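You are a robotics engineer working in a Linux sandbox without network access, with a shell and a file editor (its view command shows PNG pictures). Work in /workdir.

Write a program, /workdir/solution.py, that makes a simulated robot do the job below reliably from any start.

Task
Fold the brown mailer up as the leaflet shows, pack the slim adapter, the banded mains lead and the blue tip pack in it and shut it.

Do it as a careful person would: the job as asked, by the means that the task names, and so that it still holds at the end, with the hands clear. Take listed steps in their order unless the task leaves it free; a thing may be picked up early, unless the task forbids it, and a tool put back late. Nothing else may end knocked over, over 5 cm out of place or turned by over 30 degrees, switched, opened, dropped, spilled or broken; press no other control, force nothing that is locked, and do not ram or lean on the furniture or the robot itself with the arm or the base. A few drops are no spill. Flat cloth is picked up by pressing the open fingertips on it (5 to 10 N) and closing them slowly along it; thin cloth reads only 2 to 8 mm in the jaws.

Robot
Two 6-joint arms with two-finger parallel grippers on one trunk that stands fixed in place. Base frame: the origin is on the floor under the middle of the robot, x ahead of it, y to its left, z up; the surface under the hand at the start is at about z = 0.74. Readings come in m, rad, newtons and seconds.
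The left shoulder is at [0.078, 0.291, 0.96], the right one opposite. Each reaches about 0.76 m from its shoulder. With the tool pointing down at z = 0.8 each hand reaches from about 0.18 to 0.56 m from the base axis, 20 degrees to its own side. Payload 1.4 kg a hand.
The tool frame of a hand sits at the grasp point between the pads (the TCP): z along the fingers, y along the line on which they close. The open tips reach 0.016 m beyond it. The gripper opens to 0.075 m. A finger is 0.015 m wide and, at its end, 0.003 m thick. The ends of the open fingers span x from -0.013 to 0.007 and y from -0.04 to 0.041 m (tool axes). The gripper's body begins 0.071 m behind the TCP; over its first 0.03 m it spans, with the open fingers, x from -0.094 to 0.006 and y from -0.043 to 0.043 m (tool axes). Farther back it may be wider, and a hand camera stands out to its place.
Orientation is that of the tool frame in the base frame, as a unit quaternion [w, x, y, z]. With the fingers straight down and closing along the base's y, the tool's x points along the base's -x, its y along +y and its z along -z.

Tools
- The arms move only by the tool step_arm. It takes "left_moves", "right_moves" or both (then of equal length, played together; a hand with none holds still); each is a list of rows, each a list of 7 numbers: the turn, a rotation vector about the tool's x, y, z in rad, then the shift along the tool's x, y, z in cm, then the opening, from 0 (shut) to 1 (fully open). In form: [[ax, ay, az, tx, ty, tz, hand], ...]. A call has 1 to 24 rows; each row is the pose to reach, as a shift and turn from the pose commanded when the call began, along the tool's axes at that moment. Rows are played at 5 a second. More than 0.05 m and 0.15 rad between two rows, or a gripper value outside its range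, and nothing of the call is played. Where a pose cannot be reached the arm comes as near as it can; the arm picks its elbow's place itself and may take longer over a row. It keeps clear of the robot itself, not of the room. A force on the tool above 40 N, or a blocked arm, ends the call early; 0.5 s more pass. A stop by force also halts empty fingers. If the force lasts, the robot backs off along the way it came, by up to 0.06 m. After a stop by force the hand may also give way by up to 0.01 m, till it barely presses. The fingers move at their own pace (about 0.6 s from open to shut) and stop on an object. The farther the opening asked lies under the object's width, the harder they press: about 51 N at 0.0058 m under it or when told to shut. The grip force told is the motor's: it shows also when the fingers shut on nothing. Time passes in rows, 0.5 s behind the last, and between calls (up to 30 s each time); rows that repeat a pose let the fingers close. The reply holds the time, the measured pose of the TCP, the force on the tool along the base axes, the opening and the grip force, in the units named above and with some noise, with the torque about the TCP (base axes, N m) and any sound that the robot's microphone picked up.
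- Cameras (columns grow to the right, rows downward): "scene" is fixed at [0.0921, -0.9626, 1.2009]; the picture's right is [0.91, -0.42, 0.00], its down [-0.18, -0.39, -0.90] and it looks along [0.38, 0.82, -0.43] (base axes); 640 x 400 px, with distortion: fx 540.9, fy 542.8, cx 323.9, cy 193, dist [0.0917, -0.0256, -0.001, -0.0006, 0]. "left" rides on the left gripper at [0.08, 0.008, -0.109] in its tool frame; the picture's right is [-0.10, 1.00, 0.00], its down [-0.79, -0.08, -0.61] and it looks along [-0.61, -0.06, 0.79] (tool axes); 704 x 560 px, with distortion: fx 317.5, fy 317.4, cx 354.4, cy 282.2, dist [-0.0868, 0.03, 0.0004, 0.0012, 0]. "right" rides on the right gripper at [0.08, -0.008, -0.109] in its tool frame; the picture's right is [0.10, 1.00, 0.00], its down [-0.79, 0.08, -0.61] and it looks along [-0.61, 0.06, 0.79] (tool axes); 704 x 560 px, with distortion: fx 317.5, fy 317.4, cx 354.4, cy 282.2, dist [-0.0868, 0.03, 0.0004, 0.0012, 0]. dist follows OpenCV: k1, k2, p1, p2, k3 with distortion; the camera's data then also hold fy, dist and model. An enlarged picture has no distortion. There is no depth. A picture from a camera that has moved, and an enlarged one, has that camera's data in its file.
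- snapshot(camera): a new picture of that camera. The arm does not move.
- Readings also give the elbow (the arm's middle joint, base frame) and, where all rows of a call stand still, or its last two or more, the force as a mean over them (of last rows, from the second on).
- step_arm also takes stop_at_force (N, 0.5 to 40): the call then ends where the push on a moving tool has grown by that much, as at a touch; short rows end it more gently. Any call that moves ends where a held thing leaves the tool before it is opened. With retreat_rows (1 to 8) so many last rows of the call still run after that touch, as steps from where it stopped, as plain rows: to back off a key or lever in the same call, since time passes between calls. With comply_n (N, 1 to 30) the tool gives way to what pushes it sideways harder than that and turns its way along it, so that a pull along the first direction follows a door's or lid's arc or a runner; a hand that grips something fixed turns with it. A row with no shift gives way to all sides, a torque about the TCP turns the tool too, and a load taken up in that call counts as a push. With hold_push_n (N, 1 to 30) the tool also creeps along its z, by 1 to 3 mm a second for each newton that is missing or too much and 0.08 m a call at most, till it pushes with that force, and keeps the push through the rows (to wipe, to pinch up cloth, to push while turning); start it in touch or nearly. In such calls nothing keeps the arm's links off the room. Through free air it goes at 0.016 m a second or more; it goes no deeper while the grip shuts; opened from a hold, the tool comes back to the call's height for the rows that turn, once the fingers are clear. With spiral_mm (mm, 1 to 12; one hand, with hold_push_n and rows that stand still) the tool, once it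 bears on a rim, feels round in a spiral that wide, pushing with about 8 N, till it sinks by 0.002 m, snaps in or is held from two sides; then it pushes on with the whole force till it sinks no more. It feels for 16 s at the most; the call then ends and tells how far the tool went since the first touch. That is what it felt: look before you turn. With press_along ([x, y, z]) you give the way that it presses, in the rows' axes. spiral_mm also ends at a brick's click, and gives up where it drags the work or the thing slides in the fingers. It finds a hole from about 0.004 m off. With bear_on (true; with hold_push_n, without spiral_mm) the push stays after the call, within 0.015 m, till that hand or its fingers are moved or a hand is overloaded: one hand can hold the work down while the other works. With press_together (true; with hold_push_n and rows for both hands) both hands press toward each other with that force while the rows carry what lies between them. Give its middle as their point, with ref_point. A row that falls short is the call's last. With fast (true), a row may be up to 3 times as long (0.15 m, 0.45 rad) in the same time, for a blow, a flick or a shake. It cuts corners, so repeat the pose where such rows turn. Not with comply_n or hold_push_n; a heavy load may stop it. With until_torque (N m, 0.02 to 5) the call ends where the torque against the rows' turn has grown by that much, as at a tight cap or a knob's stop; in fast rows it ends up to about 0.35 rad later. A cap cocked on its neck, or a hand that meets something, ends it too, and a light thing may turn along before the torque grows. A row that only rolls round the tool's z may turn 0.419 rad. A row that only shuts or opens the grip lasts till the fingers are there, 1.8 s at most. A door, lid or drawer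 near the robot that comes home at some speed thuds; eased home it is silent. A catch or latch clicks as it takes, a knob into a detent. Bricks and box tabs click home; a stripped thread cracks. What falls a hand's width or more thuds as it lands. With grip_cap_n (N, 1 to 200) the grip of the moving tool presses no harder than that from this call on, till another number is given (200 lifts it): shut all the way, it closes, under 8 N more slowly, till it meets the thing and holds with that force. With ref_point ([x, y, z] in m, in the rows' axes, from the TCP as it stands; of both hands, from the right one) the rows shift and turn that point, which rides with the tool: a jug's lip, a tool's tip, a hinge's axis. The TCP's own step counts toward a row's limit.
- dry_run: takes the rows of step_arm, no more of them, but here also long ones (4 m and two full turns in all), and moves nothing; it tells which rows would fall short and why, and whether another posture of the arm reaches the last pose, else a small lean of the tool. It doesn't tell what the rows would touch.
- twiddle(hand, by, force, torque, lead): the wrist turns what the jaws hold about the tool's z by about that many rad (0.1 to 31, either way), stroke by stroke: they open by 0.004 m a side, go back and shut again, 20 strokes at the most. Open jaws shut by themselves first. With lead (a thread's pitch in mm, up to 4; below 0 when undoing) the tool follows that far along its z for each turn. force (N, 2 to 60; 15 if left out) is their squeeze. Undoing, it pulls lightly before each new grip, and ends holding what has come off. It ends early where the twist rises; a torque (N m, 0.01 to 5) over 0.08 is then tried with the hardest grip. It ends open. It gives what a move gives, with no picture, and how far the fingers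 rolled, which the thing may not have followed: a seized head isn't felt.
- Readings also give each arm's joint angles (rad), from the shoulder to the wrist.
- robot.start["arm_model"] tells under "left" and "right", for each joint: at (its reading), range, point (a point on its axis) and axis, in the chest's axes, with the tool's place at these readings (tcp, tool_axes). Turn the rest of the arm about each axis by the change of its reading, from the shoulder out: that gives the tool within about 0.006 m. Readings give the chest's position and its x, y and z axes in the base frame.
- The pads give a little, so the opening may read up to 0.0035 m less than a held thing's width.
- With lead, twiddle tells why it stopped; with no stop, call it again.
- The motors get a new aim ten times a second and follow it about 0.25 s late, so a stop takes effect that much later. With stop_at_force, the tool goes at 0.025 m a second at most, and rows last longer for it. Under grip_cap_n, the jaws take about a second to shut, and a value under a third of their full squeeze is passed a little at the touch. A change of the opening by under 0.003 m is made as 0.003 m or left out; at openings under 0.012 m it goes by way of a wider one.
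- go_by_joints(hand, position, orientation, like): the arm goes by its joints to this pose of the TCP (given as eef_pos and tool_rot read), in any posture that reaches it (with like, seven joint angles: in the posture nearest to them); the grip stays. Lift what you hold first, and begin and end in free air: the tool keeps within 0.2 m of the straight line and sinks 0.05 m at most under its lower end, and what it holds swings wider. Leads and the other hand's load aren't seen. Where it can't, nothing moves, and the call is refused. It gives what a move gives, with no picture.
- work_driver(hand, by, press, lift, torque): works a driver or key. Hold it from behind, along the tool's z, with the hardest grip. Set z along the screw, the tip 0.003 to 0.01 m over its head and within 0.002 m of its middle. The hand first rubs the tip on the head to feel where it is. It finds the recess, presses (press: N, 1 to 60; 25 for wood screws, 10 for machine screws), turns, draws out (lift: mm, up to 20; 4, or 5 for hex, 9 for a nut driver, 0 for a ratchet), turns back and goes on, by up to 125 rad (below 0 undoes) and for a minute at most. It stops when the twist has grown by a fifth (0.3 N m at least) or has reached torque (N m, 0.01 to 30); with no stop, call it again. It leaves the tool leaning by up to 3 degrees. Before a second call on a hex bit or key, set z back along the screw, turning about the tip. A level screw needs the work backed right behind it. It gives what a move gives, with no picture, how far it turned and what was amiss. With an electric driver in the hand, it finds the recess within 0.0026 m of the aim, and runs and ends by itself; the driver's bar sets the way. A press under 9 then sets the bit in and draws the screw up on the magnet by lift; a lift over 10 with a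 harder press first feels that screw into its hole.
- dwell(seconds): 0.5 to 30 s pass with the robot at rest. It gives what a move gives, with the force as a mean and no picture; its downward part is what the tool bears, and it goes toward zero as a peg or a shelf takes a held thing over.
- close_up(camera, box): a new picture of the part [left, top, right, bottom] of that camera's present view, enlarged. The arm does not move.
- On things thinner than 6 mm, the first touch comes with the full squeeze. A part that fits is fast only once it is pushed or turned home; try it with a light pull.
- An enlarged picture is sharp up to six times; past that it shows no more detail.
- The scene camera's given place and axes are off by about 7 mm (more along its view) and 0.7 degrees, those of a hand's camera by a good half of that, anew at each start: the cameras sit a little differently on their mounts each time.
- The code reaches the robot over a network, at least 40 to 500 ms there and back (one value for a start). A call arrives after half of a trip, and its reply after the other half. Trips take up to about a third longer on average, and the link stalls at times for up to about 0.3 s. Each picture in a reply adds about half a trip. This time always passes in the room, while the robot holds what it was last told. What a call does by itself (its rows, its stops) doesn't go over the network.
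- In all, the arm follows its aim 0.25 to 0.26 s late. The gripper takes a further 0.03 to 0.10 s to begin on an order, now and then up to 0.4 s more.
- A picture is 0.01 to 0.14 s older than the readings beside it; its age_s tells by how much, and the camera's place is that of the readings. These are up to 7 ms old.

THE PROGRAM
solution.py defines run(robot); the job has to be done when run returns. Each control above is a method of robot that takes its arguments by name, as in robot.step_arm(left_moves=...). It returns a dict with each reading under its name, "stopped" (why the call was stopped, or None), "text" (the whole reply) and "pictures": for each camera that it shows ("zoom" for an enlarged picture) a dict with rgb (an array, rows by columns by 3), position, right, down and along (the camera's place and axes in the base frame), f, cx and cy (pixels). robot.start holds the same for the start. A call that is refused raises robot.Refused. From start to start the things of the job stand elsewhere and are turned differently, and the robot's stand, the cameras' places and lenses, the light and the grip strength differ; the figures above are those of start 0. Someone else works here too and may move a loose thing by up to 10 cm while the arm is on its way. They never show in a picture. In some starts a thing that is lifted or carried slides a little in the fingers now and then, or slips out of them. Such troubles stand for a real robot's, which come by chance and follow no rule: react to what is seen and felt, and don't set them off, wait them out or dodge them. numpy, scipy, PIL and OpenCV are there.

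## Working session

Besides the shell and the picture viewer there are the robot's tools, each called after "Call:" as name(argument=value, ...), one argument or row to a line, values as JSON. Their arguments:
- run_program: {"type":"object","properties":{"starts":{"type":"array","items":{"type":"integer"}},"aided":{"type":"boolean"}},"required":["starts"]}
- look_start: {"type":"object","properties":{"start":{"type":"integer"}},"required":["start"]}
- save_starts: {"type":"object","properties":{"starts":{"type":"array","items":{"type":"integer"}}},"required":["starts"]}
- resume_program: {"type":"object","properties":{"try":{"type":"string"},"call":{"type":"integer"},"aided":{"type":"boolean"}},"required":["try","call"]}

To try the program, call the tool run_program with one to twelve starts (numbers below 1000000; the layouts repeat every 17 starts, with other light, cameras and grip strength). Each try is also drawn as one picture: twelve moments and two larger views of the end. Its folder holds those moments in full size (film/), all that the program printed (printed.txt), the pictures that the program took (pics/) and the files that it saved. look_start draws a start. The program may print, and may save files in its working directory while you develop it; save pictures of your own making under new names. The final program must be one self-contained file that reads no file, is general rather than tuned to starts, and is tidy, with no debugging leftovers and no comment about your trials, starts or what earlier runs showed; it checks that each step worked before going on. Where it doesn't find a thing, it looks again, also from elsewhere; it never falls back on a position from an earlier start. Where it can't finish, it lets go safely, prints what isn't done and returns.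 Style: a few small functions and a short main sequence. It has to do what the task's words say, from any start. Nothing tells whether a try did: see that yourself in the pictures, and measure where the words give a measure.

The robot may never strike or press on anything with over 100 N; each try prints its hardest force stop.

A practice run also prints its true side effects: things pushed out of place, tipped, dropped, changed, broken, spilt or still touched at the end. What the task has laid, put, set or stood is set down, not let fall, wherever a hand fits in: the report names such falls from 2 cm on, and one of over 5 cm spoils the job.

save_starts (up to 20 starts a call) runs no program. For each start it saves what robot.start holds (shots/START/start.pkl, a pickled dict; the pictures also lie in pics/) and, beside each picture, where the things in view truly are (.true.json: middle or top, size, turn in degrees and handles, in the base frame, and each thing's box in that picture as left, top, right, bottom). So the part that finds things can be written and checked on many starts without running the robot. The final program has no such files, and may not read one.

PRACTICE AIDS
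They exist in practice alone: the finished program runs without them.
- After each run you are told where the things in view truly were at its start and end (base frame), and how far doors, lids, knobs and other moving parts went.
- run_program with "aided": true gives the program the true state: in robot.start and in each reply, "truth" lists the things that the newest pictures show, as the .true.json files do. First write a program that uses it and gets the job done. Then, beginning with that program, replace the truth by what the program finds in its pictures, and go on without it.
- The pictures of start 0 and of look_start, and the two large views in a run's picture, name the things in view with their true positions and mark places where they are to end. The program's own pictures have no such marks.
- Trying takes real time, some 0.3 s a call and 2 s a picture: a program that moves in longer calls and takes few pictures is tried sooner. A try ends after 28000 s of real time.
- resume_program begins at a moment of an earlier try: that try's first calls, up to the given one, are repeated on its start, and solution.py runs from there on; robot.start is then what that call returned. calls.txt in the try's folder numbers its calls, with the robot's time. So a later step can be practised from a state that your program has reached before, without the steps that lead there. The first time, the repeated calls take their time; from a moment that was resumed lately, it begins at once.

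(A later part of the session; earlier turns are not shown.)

```bash
cd /workdir; ls; wc -l src/*; cat src/i_lid.py
```

```text
dev
pics
runs
shots
solution.py
src
start0
   82 src/a_base.py
  258 src/b_arm.py
   63 src/c_card.py
  252 src/d_vision.py
  131 src/e_things.py
   87 src/e_track.py
  119 src/f_setup.py
  197 src/g_pack.py
  288 src/h_fold.py
  122 src/i_lid.py
  127 src/z_cell.py
 1726 total

# ---------------------------------------------------------------- the lid

def on_lid(panel, x, y, z=1.5, **angles):
    """Where a point of the flat blank lies when the back wall stands, with the lid's creases at these angles."""
    return carry(panel_poses({'back': 90, **angles})[panel], (x, y, z))


def bend_wings(*hands):
    """Take both wings and bend them in as far as the hands can."""
    def wing(hand, angle, x=125):
        return astride(hand, 'right wing', x, 200 + .55 * (x - 125), 60, {'back': 90, 'right wing': angle})

    move(*(h.to(h.at(210, 0, 185, aim(0, 50, 10)), wing(h, 5, 185), grip=52) for h in hands), pace=BRISK, hold=0)
    move(*(h.to(wing(h, 5)) for h in hands), pace=12)
    move(*(h.to(grip=0) for h in hands), hold=3)
    feel_card(hands)
    move(*(h.to(*(wing(h, angle) for angle in (20, 35, 50, 65)), push=(0, 0, -2, 0, 0, -160)) for h in hands), hold=0)
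    for hand in hands:
        hand.go(*(wing(hand, angle) for angle in (80, 96, 112)))
        hand.go(*(wing(hand, angle) for angle in (96, 80, 62)), push=0, pace=(20, 8), hold=0)
    move(*(h.to(grip=30) for h in hands), hold=2)
    move(*(h.to(wing(h, 62, 175), h.at(165, 15, 170, aim(-45, 55, 20))) for h in hands), pace=BRISK, hold=0)


def crease_wings(*hands):
    """Push both wings over onto the lid and pinch them there; they spring back square."""
    def jaws(x, ahead, grip, push=None, **how):
        move(*(h.to(h.at(x, 62.5 - ahead, 142.5, aim(0, 55, 0), grip / 2), grip=grip, push=push) for h in hands),
             ramp=True, **how)

    jaws(160, 33, 60, pace=BRISK, hold=0)
    jaws(122, 33, 55, pace=12)
    for x, ahead, grip, force in (100, 37, 52, 2), (85, 36, 44, 3.5), (66, 30, 35, 3), (64, 12, 16, 1):
        jaws(x, ahead, grip, -force * X, pace=8, least=3)
    move(*(h.to(h.at(64, 61, 142.5, aim(0, 55, 0)), grip=0, push=0) for h in hands), squeeze=25, hold=4)
    feel_card(hands, 2)
    hands[0].cell.mailer.angles.update({f'{hand.name} wing': 94 for hand in hands})
    jaws(66, 36, 44, squeeze=200, least=3, hold=0)
    jaws(125, 40, 55, pace=15, hold=0)
    move(*(h.to(h.at(190, 0, 170, aim(-30, 40, 15))) for h in hands), pace=BRISK, hold=0)


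def bend_tuck(hand):
    """Take the tuck from above, bend it forward as far as the wrist goes and push it on with the upper finger."""
    start = max(11, hand.cell.mailer.angles['tuck'])

    def tuck(angle, y=288, slant=25):
        return astride(hand, 'tuck', 0, y, slant, {'back': 90, 'tuck': angle})

    def upon(angle, lean, grip):
        return hand.at(*on_lid('tuck', 0, 294, 0, lid=2, tuck=angle), turn(X, lean) @ aim(0, 25, 0), -grip / 2)

    hand.go(hand.at(170, -40, 220, aim(-45, 15, 22)), hand.at(50, 10, 280, aim(0, 28, 22)), tuck(start, 330, 33),
            grip=OPEN, pace=BRISK, hold=0)
    hand.go(tuck(start), pace=12)
    hand.go(grip=0, hold=3)
    feel_card([hand])
    hand.go(*map(tuck, np.linspace(start, 86, 5)[1:]), push=(0, 0, -4, 120), pace=(20, 4.6))
    for angle, lean, grip in (96, 84, 16), (116, 76, FINGER):
        hand.go(upon(angle, lean, grip), grip=grip, push=(0, 2, -7), ramp=True, pace=6, least=4)
    hand.go(tuck(72), tuck(58), push=0, hold=0)
    hand.go(tuck(58, 335), hand.at(190, -20, 230, aim(-10, 30, 30)), pace=BRISK, hold=0)


def raise_lid(hand):
    """Stand a half-shut lid up again, with the fingers under the end of its tuck."""
    start, bent = (hand.cell.mailer.angles[name] for name in ('lid', 'tuck'))

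    def under(x, lid, drop=27):
        return hand.at(*on_lid('tuck', x, 296, 3, lid=lid, tuck=bent) - drop * Z, aim(0, 55, 0))

    hand.go(under(140, start, 20), grip=0, pace=BRISK, hold=0)
    hand.go(under(100, start, 40), under(62, start, 40), pace=12, hold=0)
    hand.go(*(under(62, lid) for lid in np.linspace(start, -5, 7)), pace=12)
    hand.go(under(62, 15, 35), under(135, 15, 25), hold=0)


def on_edge(hand, lid, tuck, gap, off=0):
    """The pose and opening with one fingertip on the tuck and the other this far from the lid."""
    back = max(-4, lid - 28)
    grip = min(OPEN, polar(tuck, 42)[1] / polar(lid - back)[0] + gap)
    tip = on_lid('tuck', 0, 298, off, lid=lid, tuck=tuck) + turn(X, back) @ (5 * Z)
    return hand.at(*tip, turn(X, back) @ aim(0, 46, 0), grip / 2), grip


def lower_lid(hand):
    """Curl the tuck under, hold it so against the lid and swing it in behind the front wall."""
    if hand.cell.mailer.angles['lid'] > 22:
        raise_lid(hand)
        look(hand.cell, {'lid': 8, 'tuck': 59})
    start, bent = (hand.cell.mailer.angles[name] for name in ('lid', 'tuck'))

    def bear(pose, grip, ahead, down):
        hand.go(pose, grip=grip, push=(0, ahead, -down), ramp=True, pace=8)

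    def on_top(lid):
        return hand.at(*on_lid('lid', 0, 203, 0, lid=lid), aim(0, 30, 0), -FINGER)

    above, opening = on_edge(hand, start, bent, 15, -22)
    hand.go(hand.at(150, 20, 260, aim(0, 30, 20)), frame((20, -10, 20)) @ above, above,
            grip=opening, pace=BRISK, hold=0)
    hand.go(on_edge(hand, start, bent, 15, -5)[0], pace=10)
    for lid, tuck, gap, ahead, down in ((9, 72, 13, 0, 1.2), (11, 92, 13, .7, 2.5), (9, 110, 10, 1, 3.5),
                                        (12, 117, 4, 0, 4.3), (26, 118, 4, 0, 4.3), (40, 118, 4, .4, 3.8),
                                        (55, 118, 4, .8, 3.3), (69, 118, 4, 1, 3.3)):
        bear(*on_edge(hand, max(lid, start), max(tuck, bent), gap), ahead, down)
    for lid in 76, 86:
        bear(on_top(lid), OPEN, -1, 5.5)
    hand.go(on_top(76), push=0, pace=6, hold=0)
    hand.go(frame(90 * Z) @ hand.goal(), hold=0)


def press_lid(hand):
    """Press the lid home."""
    tool = aim(0, 20, 10)
    hand.go(hand.at(25, -30, 135, tool), grip=0, pace=BRISK, hold=2)
    for y, z, force in (-34, 98, 2), (-38, 85, 3), (-40, 75, 4), (-40, 70, 6), (-40, 70, 12):
        hand.go(hand.at(25, y, z, tool), push=-force * Z, pace=8)
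    hand.go(push=-2 * Z, least=3)
    hand.go(hand.at(25, -40, 120, tool), push=0, pace=8)
```

```bash
cd /workdir; cat src/a_base.py src/b_arm.py src/z_cell.py
```

```text
"""Fold a roll-end mailer from its flat blank, pack three things in it and shut it.

Lengths are in mm and forces in N; angles are in degrees, but joint angles in rad.
The mailer's frame lies on the table under the middle of its floor: x to the right, y toward
the lid, z up. Every step is written for the right hand; the left one plays its mirror image.
"""
from collections import namedtuple
from contextlib import suppress
from itertools import product

import cv2
import numpy as np
from numpy.linalg import inv, norm
from scipy import ndimage
from scipy.optimize import least_squares
from scipy.spatial.transform import Rotation

TABLE = 740.
X, Y, Z = np.eye(3)


class Trouble(Exception):
    """A step did not work out."""


# ---------------------------------------------------------------- frames

def spin(vector):
    """The rotation matrix of a rotation vector in rad."""
    return cv2.Rodrigues(np.asarray(vector, float))[0]


def turn(axis, degrees):
    return spin(np.radians(degrees) * np.asarray(axis, float))


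def unspin(rotation):
    return Rotation.from_matrix(rotation).as_rotvec()


def frame(place=(0, 0, 0), rotation=np.eye(3)):
    pose = np.eye(4)
    pose[:3, :3], pose[:3, 3] = rotation, place
    return pose


def nudge(six):
    """The frame of a shift and a rotation vector."""
    return frame(six[:3], spin(six[3:6]))


def on_table(x, y, yaw):
    return frame((x, y, TABLE), turn(Z, yaw))


def heading(pose):
    return np.degrees(np.arctan2(pose[1, 0], pose[0, 0]))


def carry(pose, points):
    return np.asarray(points, float) @ pose[:3, :3].T + pose[:3, 3]


def between(a, b, share):
    rotation = a[:3, :3] @ spin(share * unspin(a[:3, :3].T @ b[:3, :3]))
    return frame(a[:3, 3] + share * (b[:3, 3] - a[:3, 3]), rotation)


def strides(a, b, shift, degrees):
    """How many steps of at most this size lead from one pose to the other."""
    step = inv(a) @ b
    return int(np.ceil(max(norm(step[:3, 3]) / shift, np.degrees(norm(unspin(step[:3, :3]))) / degrees)))


def polar(degrees, radius=1.):
    return radius * np.array([np.cos(np.radians(degrees)), np.sin(np.radians(degrees))])


def aim(camera, inward=0, back=0):
    """A tool that points down with its camera at this azimuth, then leans in and away from the robot."""
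    return spin(np.radians([back, inward, 0])) @ turn(Z, camera) @ np.diag([1., -1, -1])


# ---------------------------------------------------------------- arms

LOW = np.array([-2.58, -1.535, .035, -1.535, .035, -2.059])
HIGH = np.array([3.01, 2.059, 3.054, 1.535, 3.106, 2.059])
STIFFNESS = np.array([80, 80, 80, 10, 10, 10]) * 1000.       # N mm per rad
FRICTION = np.array([.0073, .0078, .008, .02, .02, .015])    # rad by which an unloaded joint trails
LOAD_FRICTION = np.array([0, 2.3, 2.3, 6, 0, 0]) * 1e-6      # rad more per N mm
SAG = np.array([0, -.0025, -.0045, 0, 0, 0])
BACKLASH = np.array([.0022, 0, 0, 0, .0023, 0])              # rad by which a link trails its motor
FLEX = .11 / STIFFNESS                                       # rad per N mm that the readings don't show
MASSES = ((1, (0, 0, 132), 1.2), (2, (130, 0, 60), 1.), (3, (40, 0, -50), .4), (6, (-30, 0, -124), .9))
TIP = frame((0, 0, 14))      # the fingertips, from the TCP; all poses below are theirs
WRIST = np.array([-44, 0, -180.3])
BULK = [(x, y * sign, z) for sign in (1, -1) for x, y, z in      # corners of the jaws and of the camera
        ((7, 68, -64), (7, 68, -100), (-94, 68, -64), (-94, 68, -100), (100, 14, -120), (100, 14, -148))]
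PEDESTAL = np.array([166, 425, 862])     # its upper front corner
DOWN = np.diag([-1., 1, -1])
OPEN = 75.
FINGER = OPEN / 2
BRISK, STEADY = (35, 8), (20, 5.7)   # mm and degrees a row


def links(side, q):
    """The frames of the six joints and of the fingertips."""
    square = np.pi / 2
    steps = [((60, 300 * side, 960), -side * q[0] * Z), ((20, 0, 0), q[1] * Y), ((0, 0, 264), (q[2] - square) * Y),
             ((245, 0, 60), (q[3] - square) * Y), ((0, 0, -74), side * (q[4] - square) * X),
             ((0, 0, 0), side * q[5] * Z), (WRIST, np.pi * Y)]
    chain = [np.eye(4)]
    for place, vector in steps:
        chain.append(chain[-1] @ frame(place, spin(vector)))
    return chain[1:]


def joints_for(side, pose):
    """The joint angles of a fingertip pose, or None if it is too far away."""
    wrist = carry(pose, WRIST) - (60, 300 * side, 960)
    swing = np.arctan2(wrist[1], wrist[0])
    wrist, tool = spin(-swing * Z) @ wrist, spin(-swing * Z) @ pose[:3, :3]
    roll, pitch = np.arcsin(np.clip(tool[1, 2], -1, 1)), np.arctan2(-tool[0, 2], -tool[2, 2])
    out, up = wrist[0] - 20 + 74 * np.sin(pitch), wrist[2] + 74 * np.cos(pitch)
    upper, fore = 264, np.hypot(245, 60)
    cosine = (out ** 2 + up ** 2 - upper ** 2 - fore ** 2) / (2 * upper * fore)
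    if abs(cosine) > 1:
        return None
    bend = np.arccos(cosine)
    shoulder = np.arctan2(out, up) - np.arctan2(fore * np.sin(bend), upper + fore * cosine)
    elbow = bend + np.arctan2(60, 245)
    rest = (spin(pitch * Y) @ spin(roll * X)).T @ tool @ DOWN
    return np.array([-side * swing, shoulder, elbow, pitch + np.pi - shoulder - elbow,
                     np.pi / 2 + side * roll, side * np.arctan2(rest[1, 0], rest[0, 0])])


def jacobian(side, q):
    chain = links(side, q)
    axes = (-side * Z, Y, Y, Y, side * X, side * Z)
    axes = [link[:3, :3] @ axis for link, axis in zip(chain, axes)]
    return np.array([[*np.cross(axis, chain[6][:3, 3] - link[:3, 3]), *axis] for axis, link in zip(axes, chain)]).T


def gravity_load(side, q):
    chain, load = links(side, q), np.zeros(6)
    for link, middle, mass in MASSES:
        for j in range(1, min(link, 3) + 1):
            load[j] += np.cross(carry(chain[link], middle) - chain[j][:3, 3], 9.81 * mass * Z) @ chain[j][:3, 1]
    return load


def pedestal_gap(pose):
    return (np.abs(carry(pose, BULK)) - PEDESTAL).max(1).min()


Leg = namedtuple('Leg', 'hand poses grip push relax')
Order = namedtuple('Order', 'told goal travel push')


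class Hand:
    """One arm: where it truly is, where it is meant to be, and what it is told so that it gets there."""

    def __init__(self, cell, name):
        self.cell, self.name = cell, name
        self.side = 1 if name == 'left' else -1
        self.errors = np.zeros(18)       # of the shoulder's place, the joints' zeros and the camera's mount
        shot = cell.reply['pictures'][name]
        axes = Rotation.from_matrix(np.array([shot['right'], shot['down'], shot['along']]).T).as_matrix()
        self.given_mount = inv(self.reading()) @ frame(1000 * np.array(shot['position']), axes)
        self.gains = white_balance(shot['rgb'])
        self.opening = OPEN
        self.order, self.adrift = None, True
        self.take_stock()

    @property
    def other(self):
        return self.cell.right if self is self.cell.left else self.cell.left

    @property
    def width(self):
        return 1000 * self.cell.reply[self.name + '_gripper_width']

    def reading(self):
        w, x, y, z = self.cell.reply[self.name + '_tool_rot']
        place = 1000 * np.array(self.cell.reply[self.name + '_eef_pos'])
        return frame(place, Rotation.from_quat([x, y, z, w]).as_matrix()) @ TIP

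    def joints(self):
        """The links' angles, but for the errors of their zeros."""
        q = joints_for(self.side, self.reading())
        return q - FLEX * gravity_load(self.side, q) - BACKLASH * self.order.travel

    def take_stock(self):
        """Go on from where the arm stands; what it was last told is then known only roughly."""
        self.order, self.adrift = Order(self.reading(), None, np.zeros(6), np.zeros(6)), True
        self.order = self.order._replace(goal=self.joints())

    def anchor(self):
        """In free air: give the present order as an absolute pose, so that relative rows start from a known one."""
        if self.adrift:
            tcp = self.order.told @ inv(TIP)
            self.cell.call('go_by_joints', hand=self.name, position=(tcp[:3, 3] / 1000).tolist(),
                           orientation=np.roll(Rotation.from_matrix(tcp[:3, :3]).as_quat(), 1).tolist(),
                           like=self.cell.reply[self.name + '_joint angles'])
            self.adrift = False

    def stand(self, errors):
        shoulder = frame((60, 300 * self.side, 960))
        return shoulder @ nudge(errors) @ inv(shoulder)

    def pose(self, q=None, errors=None):
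        """The true fingertip pose at these joint angles."""
        q, errors = self.joints() if q is None else q, self.errors if errors is None else errors
        return self.stand(errors) @ links(self.side, q + errors[6:12])[6]

    def mount(self, errors=None):
        """The camera's true pose in the fingertips' frame."""
        return self.given_mount @ nudge((self.errors if errors is None else errors)[12:])

    def goal(self):
        return self.pose(self.order.goal)

    def slack(self, pose):
        """How far the joints stay from their limits at this pose, and the hand from the robot's pedestal."""
        q = joints_for(self.side, inv(self.stand(self.errors)) @ pose)
        if q is None:
            return -np.inf
        q = q - self.errors[6:12]
        return min((q - LOW).min(), (HIGH - q).min(), q[2] - .3, pedestal_gap(links(self.side, q)[6]) / 150)

    def solve(self, pose):
        """The joint angles for a true pose; at a joint's limit the tool's lean gives way."""
        pose, zero = inv(self.stand(self.errors)) @ pose, self.errors[6:12]
        q = joints_for(self.side, pose)
        if q is None:
            raise Trouble(f'a place is out of the {self.name} hand\'s reach')
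        low, high, weight = LOW + zero + .06, HIGH + zero - .06, np.array([1, 1, 1, 30, 30, 30])
        for _ in range(6 if (q < low).any() or (q > high).any() else 0):
            q = np.clip(q, low, high)
            free, now = (q > low) & (q < high), links(self.side, q)[6]
            miss = np.r_[(pose - now)[:3, 3], unspin(pose[:3, :3] @ now[:3, :3].T)]
            rates = jacobian(self.side, q)[:, free]
            q[free] += np.linalg.lstsq(rates * weight[:, None], weight * miss, rcond=None)[0]
        return q - zero

    def lead(self, q, travel, push):
        """The order that makes the soft joints come to rest at q, pushing with this force and torque.

        Where that order would lie in the pedestal, the hand pushes less and leans away from it.
        """
        flip, axes = np.array([-self.side, 1, 1]), self.cell.mailer.pose[:3, :3]
        full = jacobian(self.side, q).T @ np.r_[axes @ (flip * push[:3]), axes @ (-self.side * flip * push[3:])]
        weight = gravity_load(self.side, q)
        for give in np.linspace(0, 1, 41):
            torque = (1 - give) * full
            trail = FRICTION + BACKLASH + LOAD_FRICTION * np.abs(weight + torque)
            told = q + SAG + FLEX * weight + trail * travel + torque / STIFFNESS
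            told = links(self.side, np.clip(told, LOW, HIGH))[6]
            told[:3, :3] = turn(Y, 12 * give) @ told[:3, :3]
            if pedestal_gap(told) > 1 + 3 * self.cell.attempt:
                break
        return Order(told, q, travel, push)

    def at(self, x, y, z, tool, finger=0, within=None):
        """The pose that puts the point `finger` along the jaws at this place of the mailer's (mirrored) frame."""
        flip, swap = np.diag([-self.side, 1, 1]), np.diag([1, -self.side, 1])
        local = frame(flip @ (np.array([x, y, z]) - finger * tool[:, 1]), flip @ tool @ swap)
        return (self.cell.mailer.pose if within is None else within) @ local

    def where(self, finger=0):
        return carry(inv(self.cell.mailer.pose) @ self.pose(), (0, -self.side * finger, 0)) * (-self.side, 1, 1)

    def to(self, *poses, grip=None, push=None, relax=False):
        """This hand's part in a move: poses to pass, the jaws' opening, and the force (and torque) to end with."""
        push = self.order.push if push is None else np.r_[push, np.zeros(5)][:6]
        return Leg(self, poses or (self.goal(),), self.opening if grip is None else grip, push, relax)

    def go(self, *poses, grip=None, push=None, relax=False, **how):
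        move(self.to(*poses, grip=grip, push=push, relax=relax), **how)


def stations(legs, pace, least):
    """The hands' poses row by row, in step with each other."""
    rows, last = [], [leg.hand.goal() for leg in legs]
    for i in range(max(len(leg.poses) for leg in legs)):
        ahead = [leg.poses[min(i, len(leg.poses) - 1)] for leg in legs]
        count = max(least, *(strides(a, b, *pace) for a, b in zip(last, ahead)))
        rows += [[between(a, b, (k + 1) / count) for a, b in zip(last, ahead)] for k in range(count)]
        last = ahead
    return rows


def orders(legs, rows):
    """What the hands are told row by row, with more rows where an order would jump."""
    told, last = [], [leg.hand.order for leg in legs]
    for i, poses in enumerate(rows):
        share, ahead = (i + 1) / len(rows), []
        for leg, pose, before in zip(legs, poses, last):
            hand, q = leg.hand, leg.hand.solve(pose)
            travel = np.clip(before.travel + (q - before.goal) / .003, -1, 1)
            ahead.append(hand.lead(q, hand.order.travel * (1 - share) if leg.relax else travel,
                                   hand.order.push + share * (leg.push - hand.order.push)))
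        count = max(1, *(strides(a.told, b.told, 46, 8.3) for a, b in zip(last, ahead)))
        told += [[b._replace(told=between(a.told, b.told, (k + 1) / count)) for a, b in zip(last, ahead)]
                 for k in range(count)]
        last = ahead
    return told


def row_of(hand, told, opening):
    step = TIP @ inv(hand.order.told) @ told @ inv(TIP)
    return [*unspin(step[:3, :3]).tolist(), *(step[:3, 3] / 10).tolist(), float(opening / OPEN)]


def move(*legs, pace=STEADY, hold=1, least=1, ramp=False, squeeze=None):
    """Play the legs together. `hold` rows wait at the end; with `ramp` the jaws move in step with the way."""
    cell = legs[0].hand.cell
    pace = (pace, STEADY[1]) if np.isscalar(pace) else pace
    told = orders(legs, stations(legs, pace, least))
    shares = [(i + 1) / len(told) if ramp else 1 for i in range(len(told))] + [1] * hold
    openings = [[leg.hand.opening + share * (leg.grip - leg.hand.opening) for leg in legs] for share in shares]
    told += told[-1:] * hold
    for first in range(0, len(told), 24):
        part = list(zip(told, openings))[first:first + 24]
        rows = {leg.hand.name + '_moves': [row_of(leg.hand, row[i].told, jaws[i]) for row, jaws in part]
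                for i, leg in enumerate(legs)}
        reply = cell.call('step_arm', **rows, **({'grip_cap_n': squeeze} if squeeze else {}))
        for leg, order, opening in zip(legs, *part[-1]):
            leg.hand.order, leg.hand.opening = order, opening
        if reply['stopped']:
            idle = [hand.to() for hand in cell.hands if hand.order.push.any() and hand.name + '_moves' not in rows]
            for hand in cell.hands:
                hand.take_stock()
            if cell.load or 'held thing' not in reply['stopped']:
                raise Trouble(reply['stopped'])
            return move(*(leg._replace(poses=leg.poses[-1:]) for leg in legs), *idle, pace=pace, hold=hold)
        if 'hand out of reach' in reply['text']:
            for leg in legs:
                leg.hand.take_stock()
            raise Trouble('an arm fell short')

# ---------------------------------------------------------------- the job

class Cell:
    """The robot with its two hands, and what is known of the mailer."""

    def __init__(self, robot):
        self.robot, self.reply, self.mailer = robot, robot.start, Mailer()
        self.left, self.right = Hand(self, 'left'), Hand(self, 'right')
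        self.hands = self.left, self.right
        self.rounds = []          # sightings of the flat blank
        self.places = {}          # where each thing was last seen
        self.taken = None         # the map's cells that are not free table
        self.station = STATIONS[0]    # the pose at which the mailer is folded
        self.load = None          # the grasp of the thing that is being carried, and where it came from
        self.attempt = 0          # how often the present step has been tried before
        self.clicks = 0           # how many have been heard

    def call(self, control, **arguments):
        try:
            reply = getattr(self.robot, control)(**arguments)
        except self.robot.Refused as refusal:
            raise Trouble(str(refusal))
        if 'left_eef_pos' in reply:
            self.reply = reply
            self.clicks += reply['text'].count('click')
        return reply


def let_go(cell):
    """Put back what is being carried; then ease off, loosen both grips and draw the hands away."""
    load, cell.load = cell.load, None
    if load:
        put_back(*load)
    move(*(h.to(push=0, relax=True) for h in cell.hands), least=2, hold=0)
    move(*(h.to(grip=min(OPEN, h.width + 20)) for h in cell.hands), hold=2)
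    for hand in cell.hands:
        x, _, z = hand.where()
        if z < 170 or x < 130:
            backed = hand.goal() @ frame(-50 * Z)
            hand.go(backed, frame(max(25, 90 - z) * Z) @ backed, hold=0)
    rest(*cell.hands)


def attempt(cell, action, *arguments):
    """Do one action; if it runs into trouble, let go. Whether it ran through."""
    try:
        action(*arguments)
    except Trouble as trouble:
        print(f'{action.__name__}: {trouble}')
        let_go(cell)
        return False
    return True


def ensure(action, hands, creases, clicks=0):
    """Repeat a folding action until it is seen and heard to be done.

    `creases` gives their least and usual angles; an action without any goes by what it feels.
    """
    cell = hands[0].cell
    clicks += cell.clicks
    creases = {name if name in PANELS else f'{hand.name} {name}': pair
               for hand in hands for name, pair in creases.items()}
    for cell.attempt in range(5):
        felt = attempt(cell, action, *hands)
        look(cell, {name: usual for name, (_, usual) in creases.items()})
        seen = all(cell.mailer.angles[name] >= least for name, (least, _) in creases.items())
        if (seen if creases else felt) and (cell.clicks >= clicks or cell.attempt > 1):
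            return
    raise Trouble(f'the step "{action.__name__.replace("_", " ")}" would not work')


def see_to(cell, thing, action, done):
    """Repeat an action on a thing until it is seen to be done."""
    for cell.attempt in range(8):
        if done(cell, thing):
            return
        attempt(cell, action, cell, thing)
    raise Trouble(f'could not {action.__name__} the {thing.name}')


def fold_mailer(cell):
    left, right = [cell.left], [cell.right]
    survey(cell)
    square_blank(cell)
    rest(*cell.hands)
    for hand in right, left:
        ensure(prise_flap, hand, {'inner wall': (11, 15)})
        ensure(prise_back_ear, hand, {'back ear': (12, 15)})
    ensure(prise_front, right, {'front': (7, 11)})
    ensure(raise_front, right, {'front': (77, 86), 'left front ear': (-90, -36), 'right front ear': (-90, -36)})
    for hand in right, left:
        ensure(fold_front_ear, hand, {'front ear': (78, 87)})
    ensure(right_front, right, {'front': (81, 87)})
    for hand in right, left:
        ensure(fold_back_ear, hand, {'back ear': (82, 90)})
    for hand in right, left:
        ensure(fold_side, hand, {'outer wall': (83, 90), 'wall top': (0, 81), 'inner wall': (0, 98), 'back': (75, 90),
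                                 'floor': (-90, 0)}, clicks=2)


def pack_things(cell):
    for thing in THINGS:
        see_to(cell, thing, pack, packed)


def shut_mailer(cell):
    ensure(bend_wings, cell.hands, {'wing': (40, 57)})
    ensure(crease_wings, cell.hands, {})
    ensure(bend_tuck, [cell.right], {'tuck': (48, 59), 'lid': (-20, 2)})
    ensure(lower_lid, [cell.right], {'lid': (60, 88), 'tuck': (80, 98)})
    ensure(press_lid, [cell.right], {'lid': (86, 91), 'tuck': (80, 98)})


def run(robot):
    cell = Cell(robot)
    to_do = {'folded': fold_mailer, 'packed': pack_things, 'shut': shut_mailer}
    try:
        for done, stage in list(to_do.items()):
            stage(cell)
            del to_do[done]
        print('The mailer is folded, packed and shut.')
    except Trouble as trouble:
        with suppress(Trouble):
            let_go(cell)
        print(f'Stopped because {trouble}. The mailer is not {", not ".join(to_do)}.')
```

```bash
cd /workdir; cat src/c_card.py src/h_fold.py
```

```text
# ---------------------------------------------------------------- the mailer

CARD, WALL = 3., 69.      # the card's thickness and the folded mailer's height
Panel = namedtuple('Panel', 'parent hinge axis corners')
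EAR = [(100, 67.5), (156, 67.5), (160, 71), (160, 114), (135, 127.5), (100, 130)]
HALF_TUCK = [(88, 256), (88, 297), (85, 309), (78, 316), (67, 318.5)]


def mirrored(corners):
    return [(-x, y) for x, y in corners[::-1]]


def blank_panels():
    """The blank's panels: each with its parent, its crease and its corners as it lies flat.

    Floor and back wall both hinge on the table, since a half-folded mailer can rock back onto its lid.
    """
    panels = {'floor': Panel(None, (0, 64), (-1, 0), [(-103.2, -64), (103.2, -64), (103.2, 64), (-103.2, 64)]),
              'front': Panel('floor', (0, -64), (-1, 0), [(-100, -132), (100, -132), (100, -64), (-100, -64)]),
              'back': Panel(None, (0, 64), (1, 0), [(-100, 64), (100, 64), (100, 132), (-100, 132)]),
              'lid': Panel('back', (0, 132), (1, 0), [(-92, 132), (92, 132), (92, 256), (-92, 256)]),
              'tuck': Panel('lid', (0, 256), (1, 0), HALF_TUCK + mirrored(HALF_TUCK))}
    sides = {'front ear': ('front', 100, [(x, -y) for x, y in EAR[::-1]]),
             'back ear': ('back', 100, EAR),
             'outer wall': ('floor', 103.2, [(103.2, -65.5), (171.3, -65.5), (171.3, 65.5), (103.2, 65.5)]),
             'wall top': ('outer wall', 171.3, [(171.3, -61.5), (178.2, -61.3), (178.2, 61.3), (171.3, 61.5)]),
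             'inner wall': ('wall top', 178.2, [(178.2, -61.3), (244.3, -58.5), (244.3, 58.5), (178.2, 61.3)]),
             'wing': ('lid', 92, [(92, 136), (105, 138), (117, 145), (130, 157), (142, 173), (151.5, 188),
                                  (151.5, 229), (92, 250)])}
    for side, sign in ('right', 1), ('left', -1):
        for name, (parent, x, corners) in sides.items():
            panels[f'{side} {name}'] = Panel(parent if parent in panels else f'{side} {parent}', (sign * x, 0),
                                             (0, -sign), corners if sign > 0 else mirrored(corners))
    return panels


PANELS = blank_panels()


def panel_poses(angles):
    """Each panel's pose in the mailer's frame, with the creases at these angles."""
    poses = {None: np.eye(4)}
    for name, panel in PANELS.items():
        hinge = frame((*panel.hinge, CARD / 2))
        fold = frame(rotation=turn((*panel.axis, 0), angles.get(name, 0)))
        poses[name] = poses[panel.parent] @ hinge @ fold @ inv(hinge)
    return poses


class Mailer:
    """Where the mailer stands and how far each crease is folded."""

    def __init__(self):
        self.pose = on_table(385, 0, -90)
        self.angles = dict.fromkeys(PANELS, 0.)

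    def stands(self):
        return self.angles['back'] > 45

    def holds(self, place):
        x, y, _ = carry(inv(self.pose), place[:3, 3])
        return self.stands() and abs(x) < 95 and abs(y) < 64

# ---------------------------------------------------------------- folding

def rest(*hands, shift=(0, 0, 0)):
    """Lift the open hands clear of the mailer, to where their cameras see all of it."""
    poses = [hand.at(180, -45, 200, aim(-85, 8, 6), within=frame(shift) @ hand.cell.station) for hand in hands]
    move(*(hand.to(pose, grip=OPEN, push=0) for hand, pose in zip(hands, poses)), pace=BRISK, squeeze=200)


def press(hand, x, y, tool, force):
    """Hold the card down with shut fingers."""
    hand.go(hand.at(x, y, 22, tool), pace=BRISK, hold=0)
    hand.go(hand.at(x, y, 1, tool), pace=6, hold=0)
    hand.go(push=-force * Z, least=3, hold=0)


def lift(hand, height):
    hand.go(push=0, relax=True, least=2, hold=0)
    hand.go(frame(height * Z) @ hand.goal(), hold=0)


def feel_card(hands, layers=1):
    if not all(CARD * layers - 2 < hand.width < CARD * layers + 4 for hand in hands):
        raise Trouble('the jaws do not hold the card')


def brace(helper, hold, push, share=.7):
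    """The holding hand's leg: it takes up what the other hand pushes sideways."""
    return helper.to(push=hold + share * np.array([push[0], -push[1], 0, 0, 0, 0]))


def feel_table(hand, pose):
    """Touch the table under this pose; gives the shift that lets the fingertip skim over it."""
    hand.go(frame(15 * Z) @ pose, hold=0)
    hand.go(frame(-6 * Z) @ pose, pace=7)
    return frame(((hand.pose() - pose)[2, 3] + 4) * Z)


def prise(hand, edge, inward, tool, rise, weight=16, squeeze=5.5, ahead=0):
    """Give a flat panel its first bend: pinch its edge off the table and roll over the fingertip that stands on it."""
    inward = np.array([*inward, 0.])
    finger = FINGER * np.sign(tool[:, 1] @ inward)
    x, y = edge + (OPEN - 6 - 3 * hand.cell.attempt) * inward[:2]

    def stand(z, tilt):
        return hand.at(x, y, z, turn(np.cross(Z, inward), tilt) @ tool, finger)

    force = ahead * inward - weight * Z
    hand.go(stand(50, -3), stand(22, -3), grip=OPEN, pace=BRISK, hold=0)
    hand.go(stand(0, -3), pace=6)
    hand.go(push=np.r_[force, np.cross(finger * tool[:, 1], force)], least=3, hold=0)
    finger *= .85
    hand.go(stand(0, 3), grip=0, squeeze=squeeze, least=12, hold=0)
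    hand.go(stand(0, rise), pace=(20, 3.4))
    hand.go(grip=OPEN, push=0, least=2, hold=0)
    hand.go(stand(25, rise), stand(70, 0), pace=BRISK, hold=0)


def prise_flap(hand):
    prise(hand, (244.3, 0), (-1, 0), aim(-90, 0, 10), 40)


def prise_back_ear(hand):
    prise(hand, (162, 90), (-1, 0), aim(-90, 0, 26), 34)


def prise_front(hand):
    prise(hand, (60, -132), (0, 1), aim(0, 8, 0), 33, weight=20, squeeze=8.5, ahead=3)


def sweep(hand, hinge, outward, tool, finger, upto, force, hold, radius=50, stride=15, wedge=0):
    """Swing a panel up round its hinge with a fingertip under it, pushing harder wherever it stalls.

    Below the angle `wedge` the fingertip has no room to slide toward the hinge and only presses that way.
    """
    outward, angle = np.array(outward, float), None
    for _ in range(20):
        tip, before = hand.where(finger), angle
        out, up = (tip[:2] - hinge) @ outward, tip[2] - 1.5
        angle, reach = np.degrees(np.arctan2(up, out)), np.hypot(out, up)
        if angle > upto - 4:
            return
        if before is not None and angle < before + .6 * stride:
            force += 1
        pull, reach = (3.5, reach) if angle < wedge else (0, max(radius, reach - stride / 3))
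        cos, sin = polar(min(angle + stride, upto))
        push = np.r_[-outward * (force * sin + pull * cos), force * cos - pull * sin]
        move(hand.to(hand.at(*(hinge + outward * reach * cos), 1.5 + reach * sin, tool, finger), push=push),
             brace(hand.other, hold, push), pace=12)
    raise Trouble('a panel would not swing up')


def raise_front(hand):
    """Swing the front wall up by its edge or, if a finger fits under it, right over; it springs back part way."""
    helper, holder = hand.other, aim(-90, 25, 0)
    out, up = polar(hand.cell.mailer.angles['front'], 68)
    low = up < 28
    tool = aim(0, 22, 8 if low else 15)

    def under(out, z):
        return hand.at(42, -64 - out, z, tool, FINGER)

    move(hand.to(under(out + 8, up + 50), grip=OPEN), helper.to(helper.at(45, 20, 80, holder), grip=0),
         pace=BRISK, hold=0)
    press(helper, 35, 17, holder, 20)
    hold = helper.order.push
    skim = feel_table(hand, under(out + 8, 0)) if low else frame((up - 22) * Z)
    hand.go(skim @ under(out + 8, 0), pace=12, hold=0)
    hand.go(skim @ under(out - 6, 0), push=3 * Y, pace=8)
    if low:
        sweep(hand, (42, -64), (0, -1), tool, FINGER, 85, 4, hold, wedge=60)
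    else:
        sweep(hand, (42, -64), (0, -1), tool, FINGER, 125, 4, hold)
        for angle, push in (148, (0, 3, -8)), (160, (0, 1, -14)), (170, (0, 0, -17)):
            move(hand.to(under(*polar(angle, 54)), push=push), helper.to(push=hold), pace=8, hold=2)
        hand.go(under(*polar(150, 52)), under(*polar(120, 52)), push=0, hold=0)
    move(hand.to(under(2, 55), under(25, 60), under(45, 62), under(50, 110), push=0), helper.to(push=hold), hold=0)
    lift(helper, 100)


def fold_front_ear(hand):
    """Sweep a front ear round until it lies against the front wall and pinch it there; it springs back square."""
    helper, holder = hand.other, aim(-90, 12, 3)

    def behind(x, y, z, grip):
        return hand.at(x, y, z, aim(0, 28, np.interp(y, (-112, -85), (1, 10))), -grip / 2)

    move(hand.to(behind(140, -112, 95, 0), behind(140, -112, 24, 0), grip=0),
         helper.to(helper.at(40, -45, 100, holder), helper.at(40, -50, 20, holder), grip=0), pace=BRISK, hold=0)
    press(helper, 40, -55.5, holder, 18)
    for x, y, grip in (140, -85, 0), (142, -62, 30), (132, -38, 60), (106, -24, 75), (85, -26, 75), (68, -36, 75):
        hand.go(behind(x, y, 24, grip), grip=grip, pace=12)
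        if hand.where(-grip / 2)[0] > x + 25:
            raise Trouble('a front ear jammed')
    hand.go(hand.at(62, -48, 26, aim(0, 28, 0), -FINGER / 2), grip=FINGER, hold=2)
    hand.go(hand.at(62, -63, 26, aim(0, 28, 0)), grip=0, squeeze=15, hold=3)
    hand.go(grip=45, hold=2)
    hand.go(behind(72, -34, 24, OPEN), behind(88, -26, 24, OPEN), behind(118, -26, 24, OPEN), grip=OPEN, hold=0)
    hand.go(behind(135, -26, 100, OPEN), pace=BRISK, hold=0)
    lift(helper, 100)


def right_front(hand):
    """Push the front wall upright, so that its ears lie flat on the floor."""
    helper, tool, holder = hand.other, aim(0, 25, 12), aim(-90, 25, 0)
    move(hand.to(hand.at(70, -100, 110, tool), hand.at(60, -97, 50, tool), grip=0),
         helper.to(helper.at(45, 0, 100, holder), grip=0), pace=BRISK, hold=0)
    press(helper, 35, -10, holder, 20)
    hand.go(hand.at(60, -66, 50, tool), push=2.5 * Y, pace=8, hold=2)
    hand.go(hand.at(60, -90, 50, tool), hand.at(80, -90, 120, tool), push=0, pace=12, hold=0)
    lift(helper, 100)


def fold_back_ear(hand):
    """Fold a back ear over while the back wall still lies flat; it springs back to upright."""
    helper, tool, holder = hand.other, aim(-80, 35, 33), aim(-90, 20, 10)

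    def beside(x, z):
        return hand.at(x, 88, z, tool)

    move(hand.to(beside(168, 100), beside(168, 60), grip=0),
         helper.to(helper.at(60, 40, 120, holder), helper.at(30, 98, 60, holder), grip=0),
         pace=BRISK, hold=0)
    press(helper, 30, 98, holder, 16)
    hold = helper.order.push
    skim = feel_table(hand, beside(171, 0))
    hand.go(*(skim @ beside(x, 0) for x in (170, 165, 152)), push=-X, pace=8)
    sweep(hand, (100, 88), (1, 0), tool, 0, 150, 2, hold, radius=42, stride=22)
    move(hand.to(beside(58, 13), push=-3 * Z), helper.to(push=hold), pace=10)
    hand.go(beside(70, 35), beside(100, 45), beside(115, 45), beside(125, 100), push=0)
    lift(helper, 100)


def raise_back(hand):
    """Lift the back wall by one ear and then the other; this hand stays on, holding the wall up and the floor down."""
    helper, start = hand.other, hand.cell.mailer.angles['back']
    midway = 45 if start < 35 else start

    def ear(who, wall, lean, y=102, z=38, inward=0):
        along, up = polar(wall)
        return who.at(99, 64 + (y - 64) * along - z * up, 1.5 + (y - 64) * up + z * along, aim(-90, inward, lean))

    if start < midway:
        move(helper.to(ear(helper, start, start + 14, z=85), grip=41),
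             hand.to(hand.at(120, 10, 110, aim(-90, 10, 5)), grip=41), pace=BRISK, hold=0)
        helper.go(ear(helper, start, start + 8), pace=12)
        helper.go(grip=0, squeeze=200, hold=4)
        helper.go(push=-5 * Z, least=2, hold=0)
        helper.go(*(ear(helper, wall, wall + 8) for wall in np.linspace(start, midway, 4)[1:]),
                  push=(0, 0, -6, 280), pace=(20, 4))
    hand.go(ear(hand, midway, midway - 45, 110 + (midway - 45) / 2, 78), grip=41, pace=BRISK, hold=0)
    hand.go(ear(hand, midway, midway - 46), pace=12)
    hand.go(grip=0, squeeze=200, hold=4)
    move(helper.to(push=0), hand.to(push=(0, 0, -6, 280)), least=2, hold=0)
    if start < midway:
        helper.go(grip=FINGER, hold=2)
        helper.go(ear(helper, 45, 50, z=80), helper.at(150, -10, 120, aim(-90, 20, 25)), pace=BRISK, hold=0)
    hand.go(*(ear(hand, wall, wall - 46) for wall in np.linspace(midway, 90, 4)[1:]),
            push=(0, 0, -8, 280), pace=(20, 4))
    hand.go(ear(hand, 90, 44, inward=-2), push=(0, 0, -20, 100), least=3)


def hold_wall(hand):
    """Hold the mailer down by a side wall that is already locked."""
    hand.go(hand.at(102, -10, 95, aim(-90, 0, 40)), grip=FINGER, pace=BRISK)
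    hand.go(hand.at(100, 20, 36, aim(-90, 0, 44)), pace=12)
    hand.go(grip=0, squeeze=200, hold=3)
    hand.go(push=(0, 0, -18, 100), least=3)


def astride(hand, panel, x, y, slant, angles):
    """The pose that holds a panel at this point of the flat blank, the fingers lying along it at a slant."""
    along = np.array([*-polar(slant)[::-1], 0])
    pose = panel_poses(angles)[panel]
    return hand.at(*carry(pose, (x, y, CARD / 2)), pose[:3, :3] @ np.stack([np.cross(Z, along), Z, along], 1))


def crease_flap(hand):
    """Take a side flap right up to its middle creases, swing it up and fold the nearer of them well over."""
    def under(x, z):
        return hand.at(x, -25, z, aim(-90, 55, 10), -12)

    def flap(wall, top, x=171):
        return astride(hand, 'right wall top', x, -25, 106, {'right outer wall': wall, 'right wall top': top})

    hand.go(under(200, 110), under(262, 50), grip=24, pace=BRISK, hold=0)
    hand.go(under(258, 15), under(252, 9.5), pace=12)
    hand.go(under(230, 10.5), pace=8)
    hand.go(under(218, 46), push=(-.5, 0, 1.5), pace=12)
    hand.go(flap(24, 12), push=(-2, 0, 0), pace=12)
    hand.go(grip=0, squeeze=25, hold=4)
    feel_card([hand])
    for wall, top in (50, 5), (80, 5):
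        hand.go(flap(wall, top), push=(0, 0, -2, 0, -200))
    for wall, top in (60, 40), (45, 67), (28, 92):
        hand.go(flap(wall, top), push=(2, 0, -4, 0, -200))
    hand.go(flap(42, 58), push=0, hold=0)
    hand.go(grip=24, hold=2)
    hand.go(flap(42, 58, 262), pace=BRISK, hold=0)


def roll_wall(hand):
    """Fork a creased side flap over the ears and down, and squeeze its two walls together."""
    helper, hold = hand.other, hand.other.order.push

    def fork(x, z, lean, grip):
        return hand.at(x, -12, z, turn(Y, lean) @ aim(-90, 0, 22), -grip / 2)

    hand.go(fork(225, 110, 40, 60), fork(215, 45, 55, 60), grip=60, pace=BRISK, hold=0)
    for x, z, lean, grip, inward, down in ((175, 45, 55, 60, 0, 0), (140, 48, 55, 60, 1.5, 0), (120, 50, 55, 60, 2, 0),
                                           (106, 50, 55, 60, 3, 0), (105, 50, 40, 58, 2, 2), (105, 48, 25, 54, 2, 3),
                                           (105, 42, 10, 48, 1, 4), (105, 32, 2, 36, 1, 3), (105, 24, 0, 24, 0, 2)):
        push = np.array([-inward, 0, -down])
        move(hand.to(fork(x, z, lean, grip), grip=grip, push=push), brace(helper, hold, push, 1),
             ramp=True, squeeze=200, pace=(12, 5))
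    hand.go(fork(100, 20, 0, 0), grip=0, ramp=True, least=5, hold=2)


def click_wall(hand):
    """Tip the rolled wall inward, so that its tabs drop into their slots, and let go of it."""
    hand.go(push=-8 * Z, grip=0, squeeze=20, least=2, hold=0)
    for lean in 8, 15:
        hand.go(hand.at(100 + polar(lean, 25)[1], -12, 19, aim(-90, -lean, 24)), hold=2)
    hand.go(hand.at(100, -12, 22, aim(-90, 0, 24)), push=0, least=2, hold=0)
    hand.go(grip=FINGER, hold=2)
    hand.go(hand.at(100, -12, 100, aim(-90, 0, 24)), pace=BRISK, hold=0)


def fold_side(hand):
    """Roll a side flap into a wall and lock it, while the other hand holds the mailer."""
    helper, cell = hand.other, hand.cell
    if cell.mailer.angles[f'{helper.name} outer wall'] > 80:
        hold_wall(helper)
    else:
        if cell.mailer.angles['front'] < 80:
            right_front(hand)
            look(cell, {'back': 0, 'floor': 0})
        raise_back(helper)
    look(cell, {'back': 90, 'floor': 0}, [hand])
    if cell.mailer.angles['back'] < 82:
        raise Trouble('the back wall is not upright')
    if cell.mailer.angles[f'{hand.name} wall top'] < 20:
        crease_flap(hand)
    roll_wall(hand)
    click_wall(hand)
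    helper.go(push=0, least=2, hold=0)
    helper.go(grip=FINGER, hold=2)
    helper.go(helper.at(105, 0, 95, aim(-90, 5, 40)), pace=BRISK, hold=0)
```

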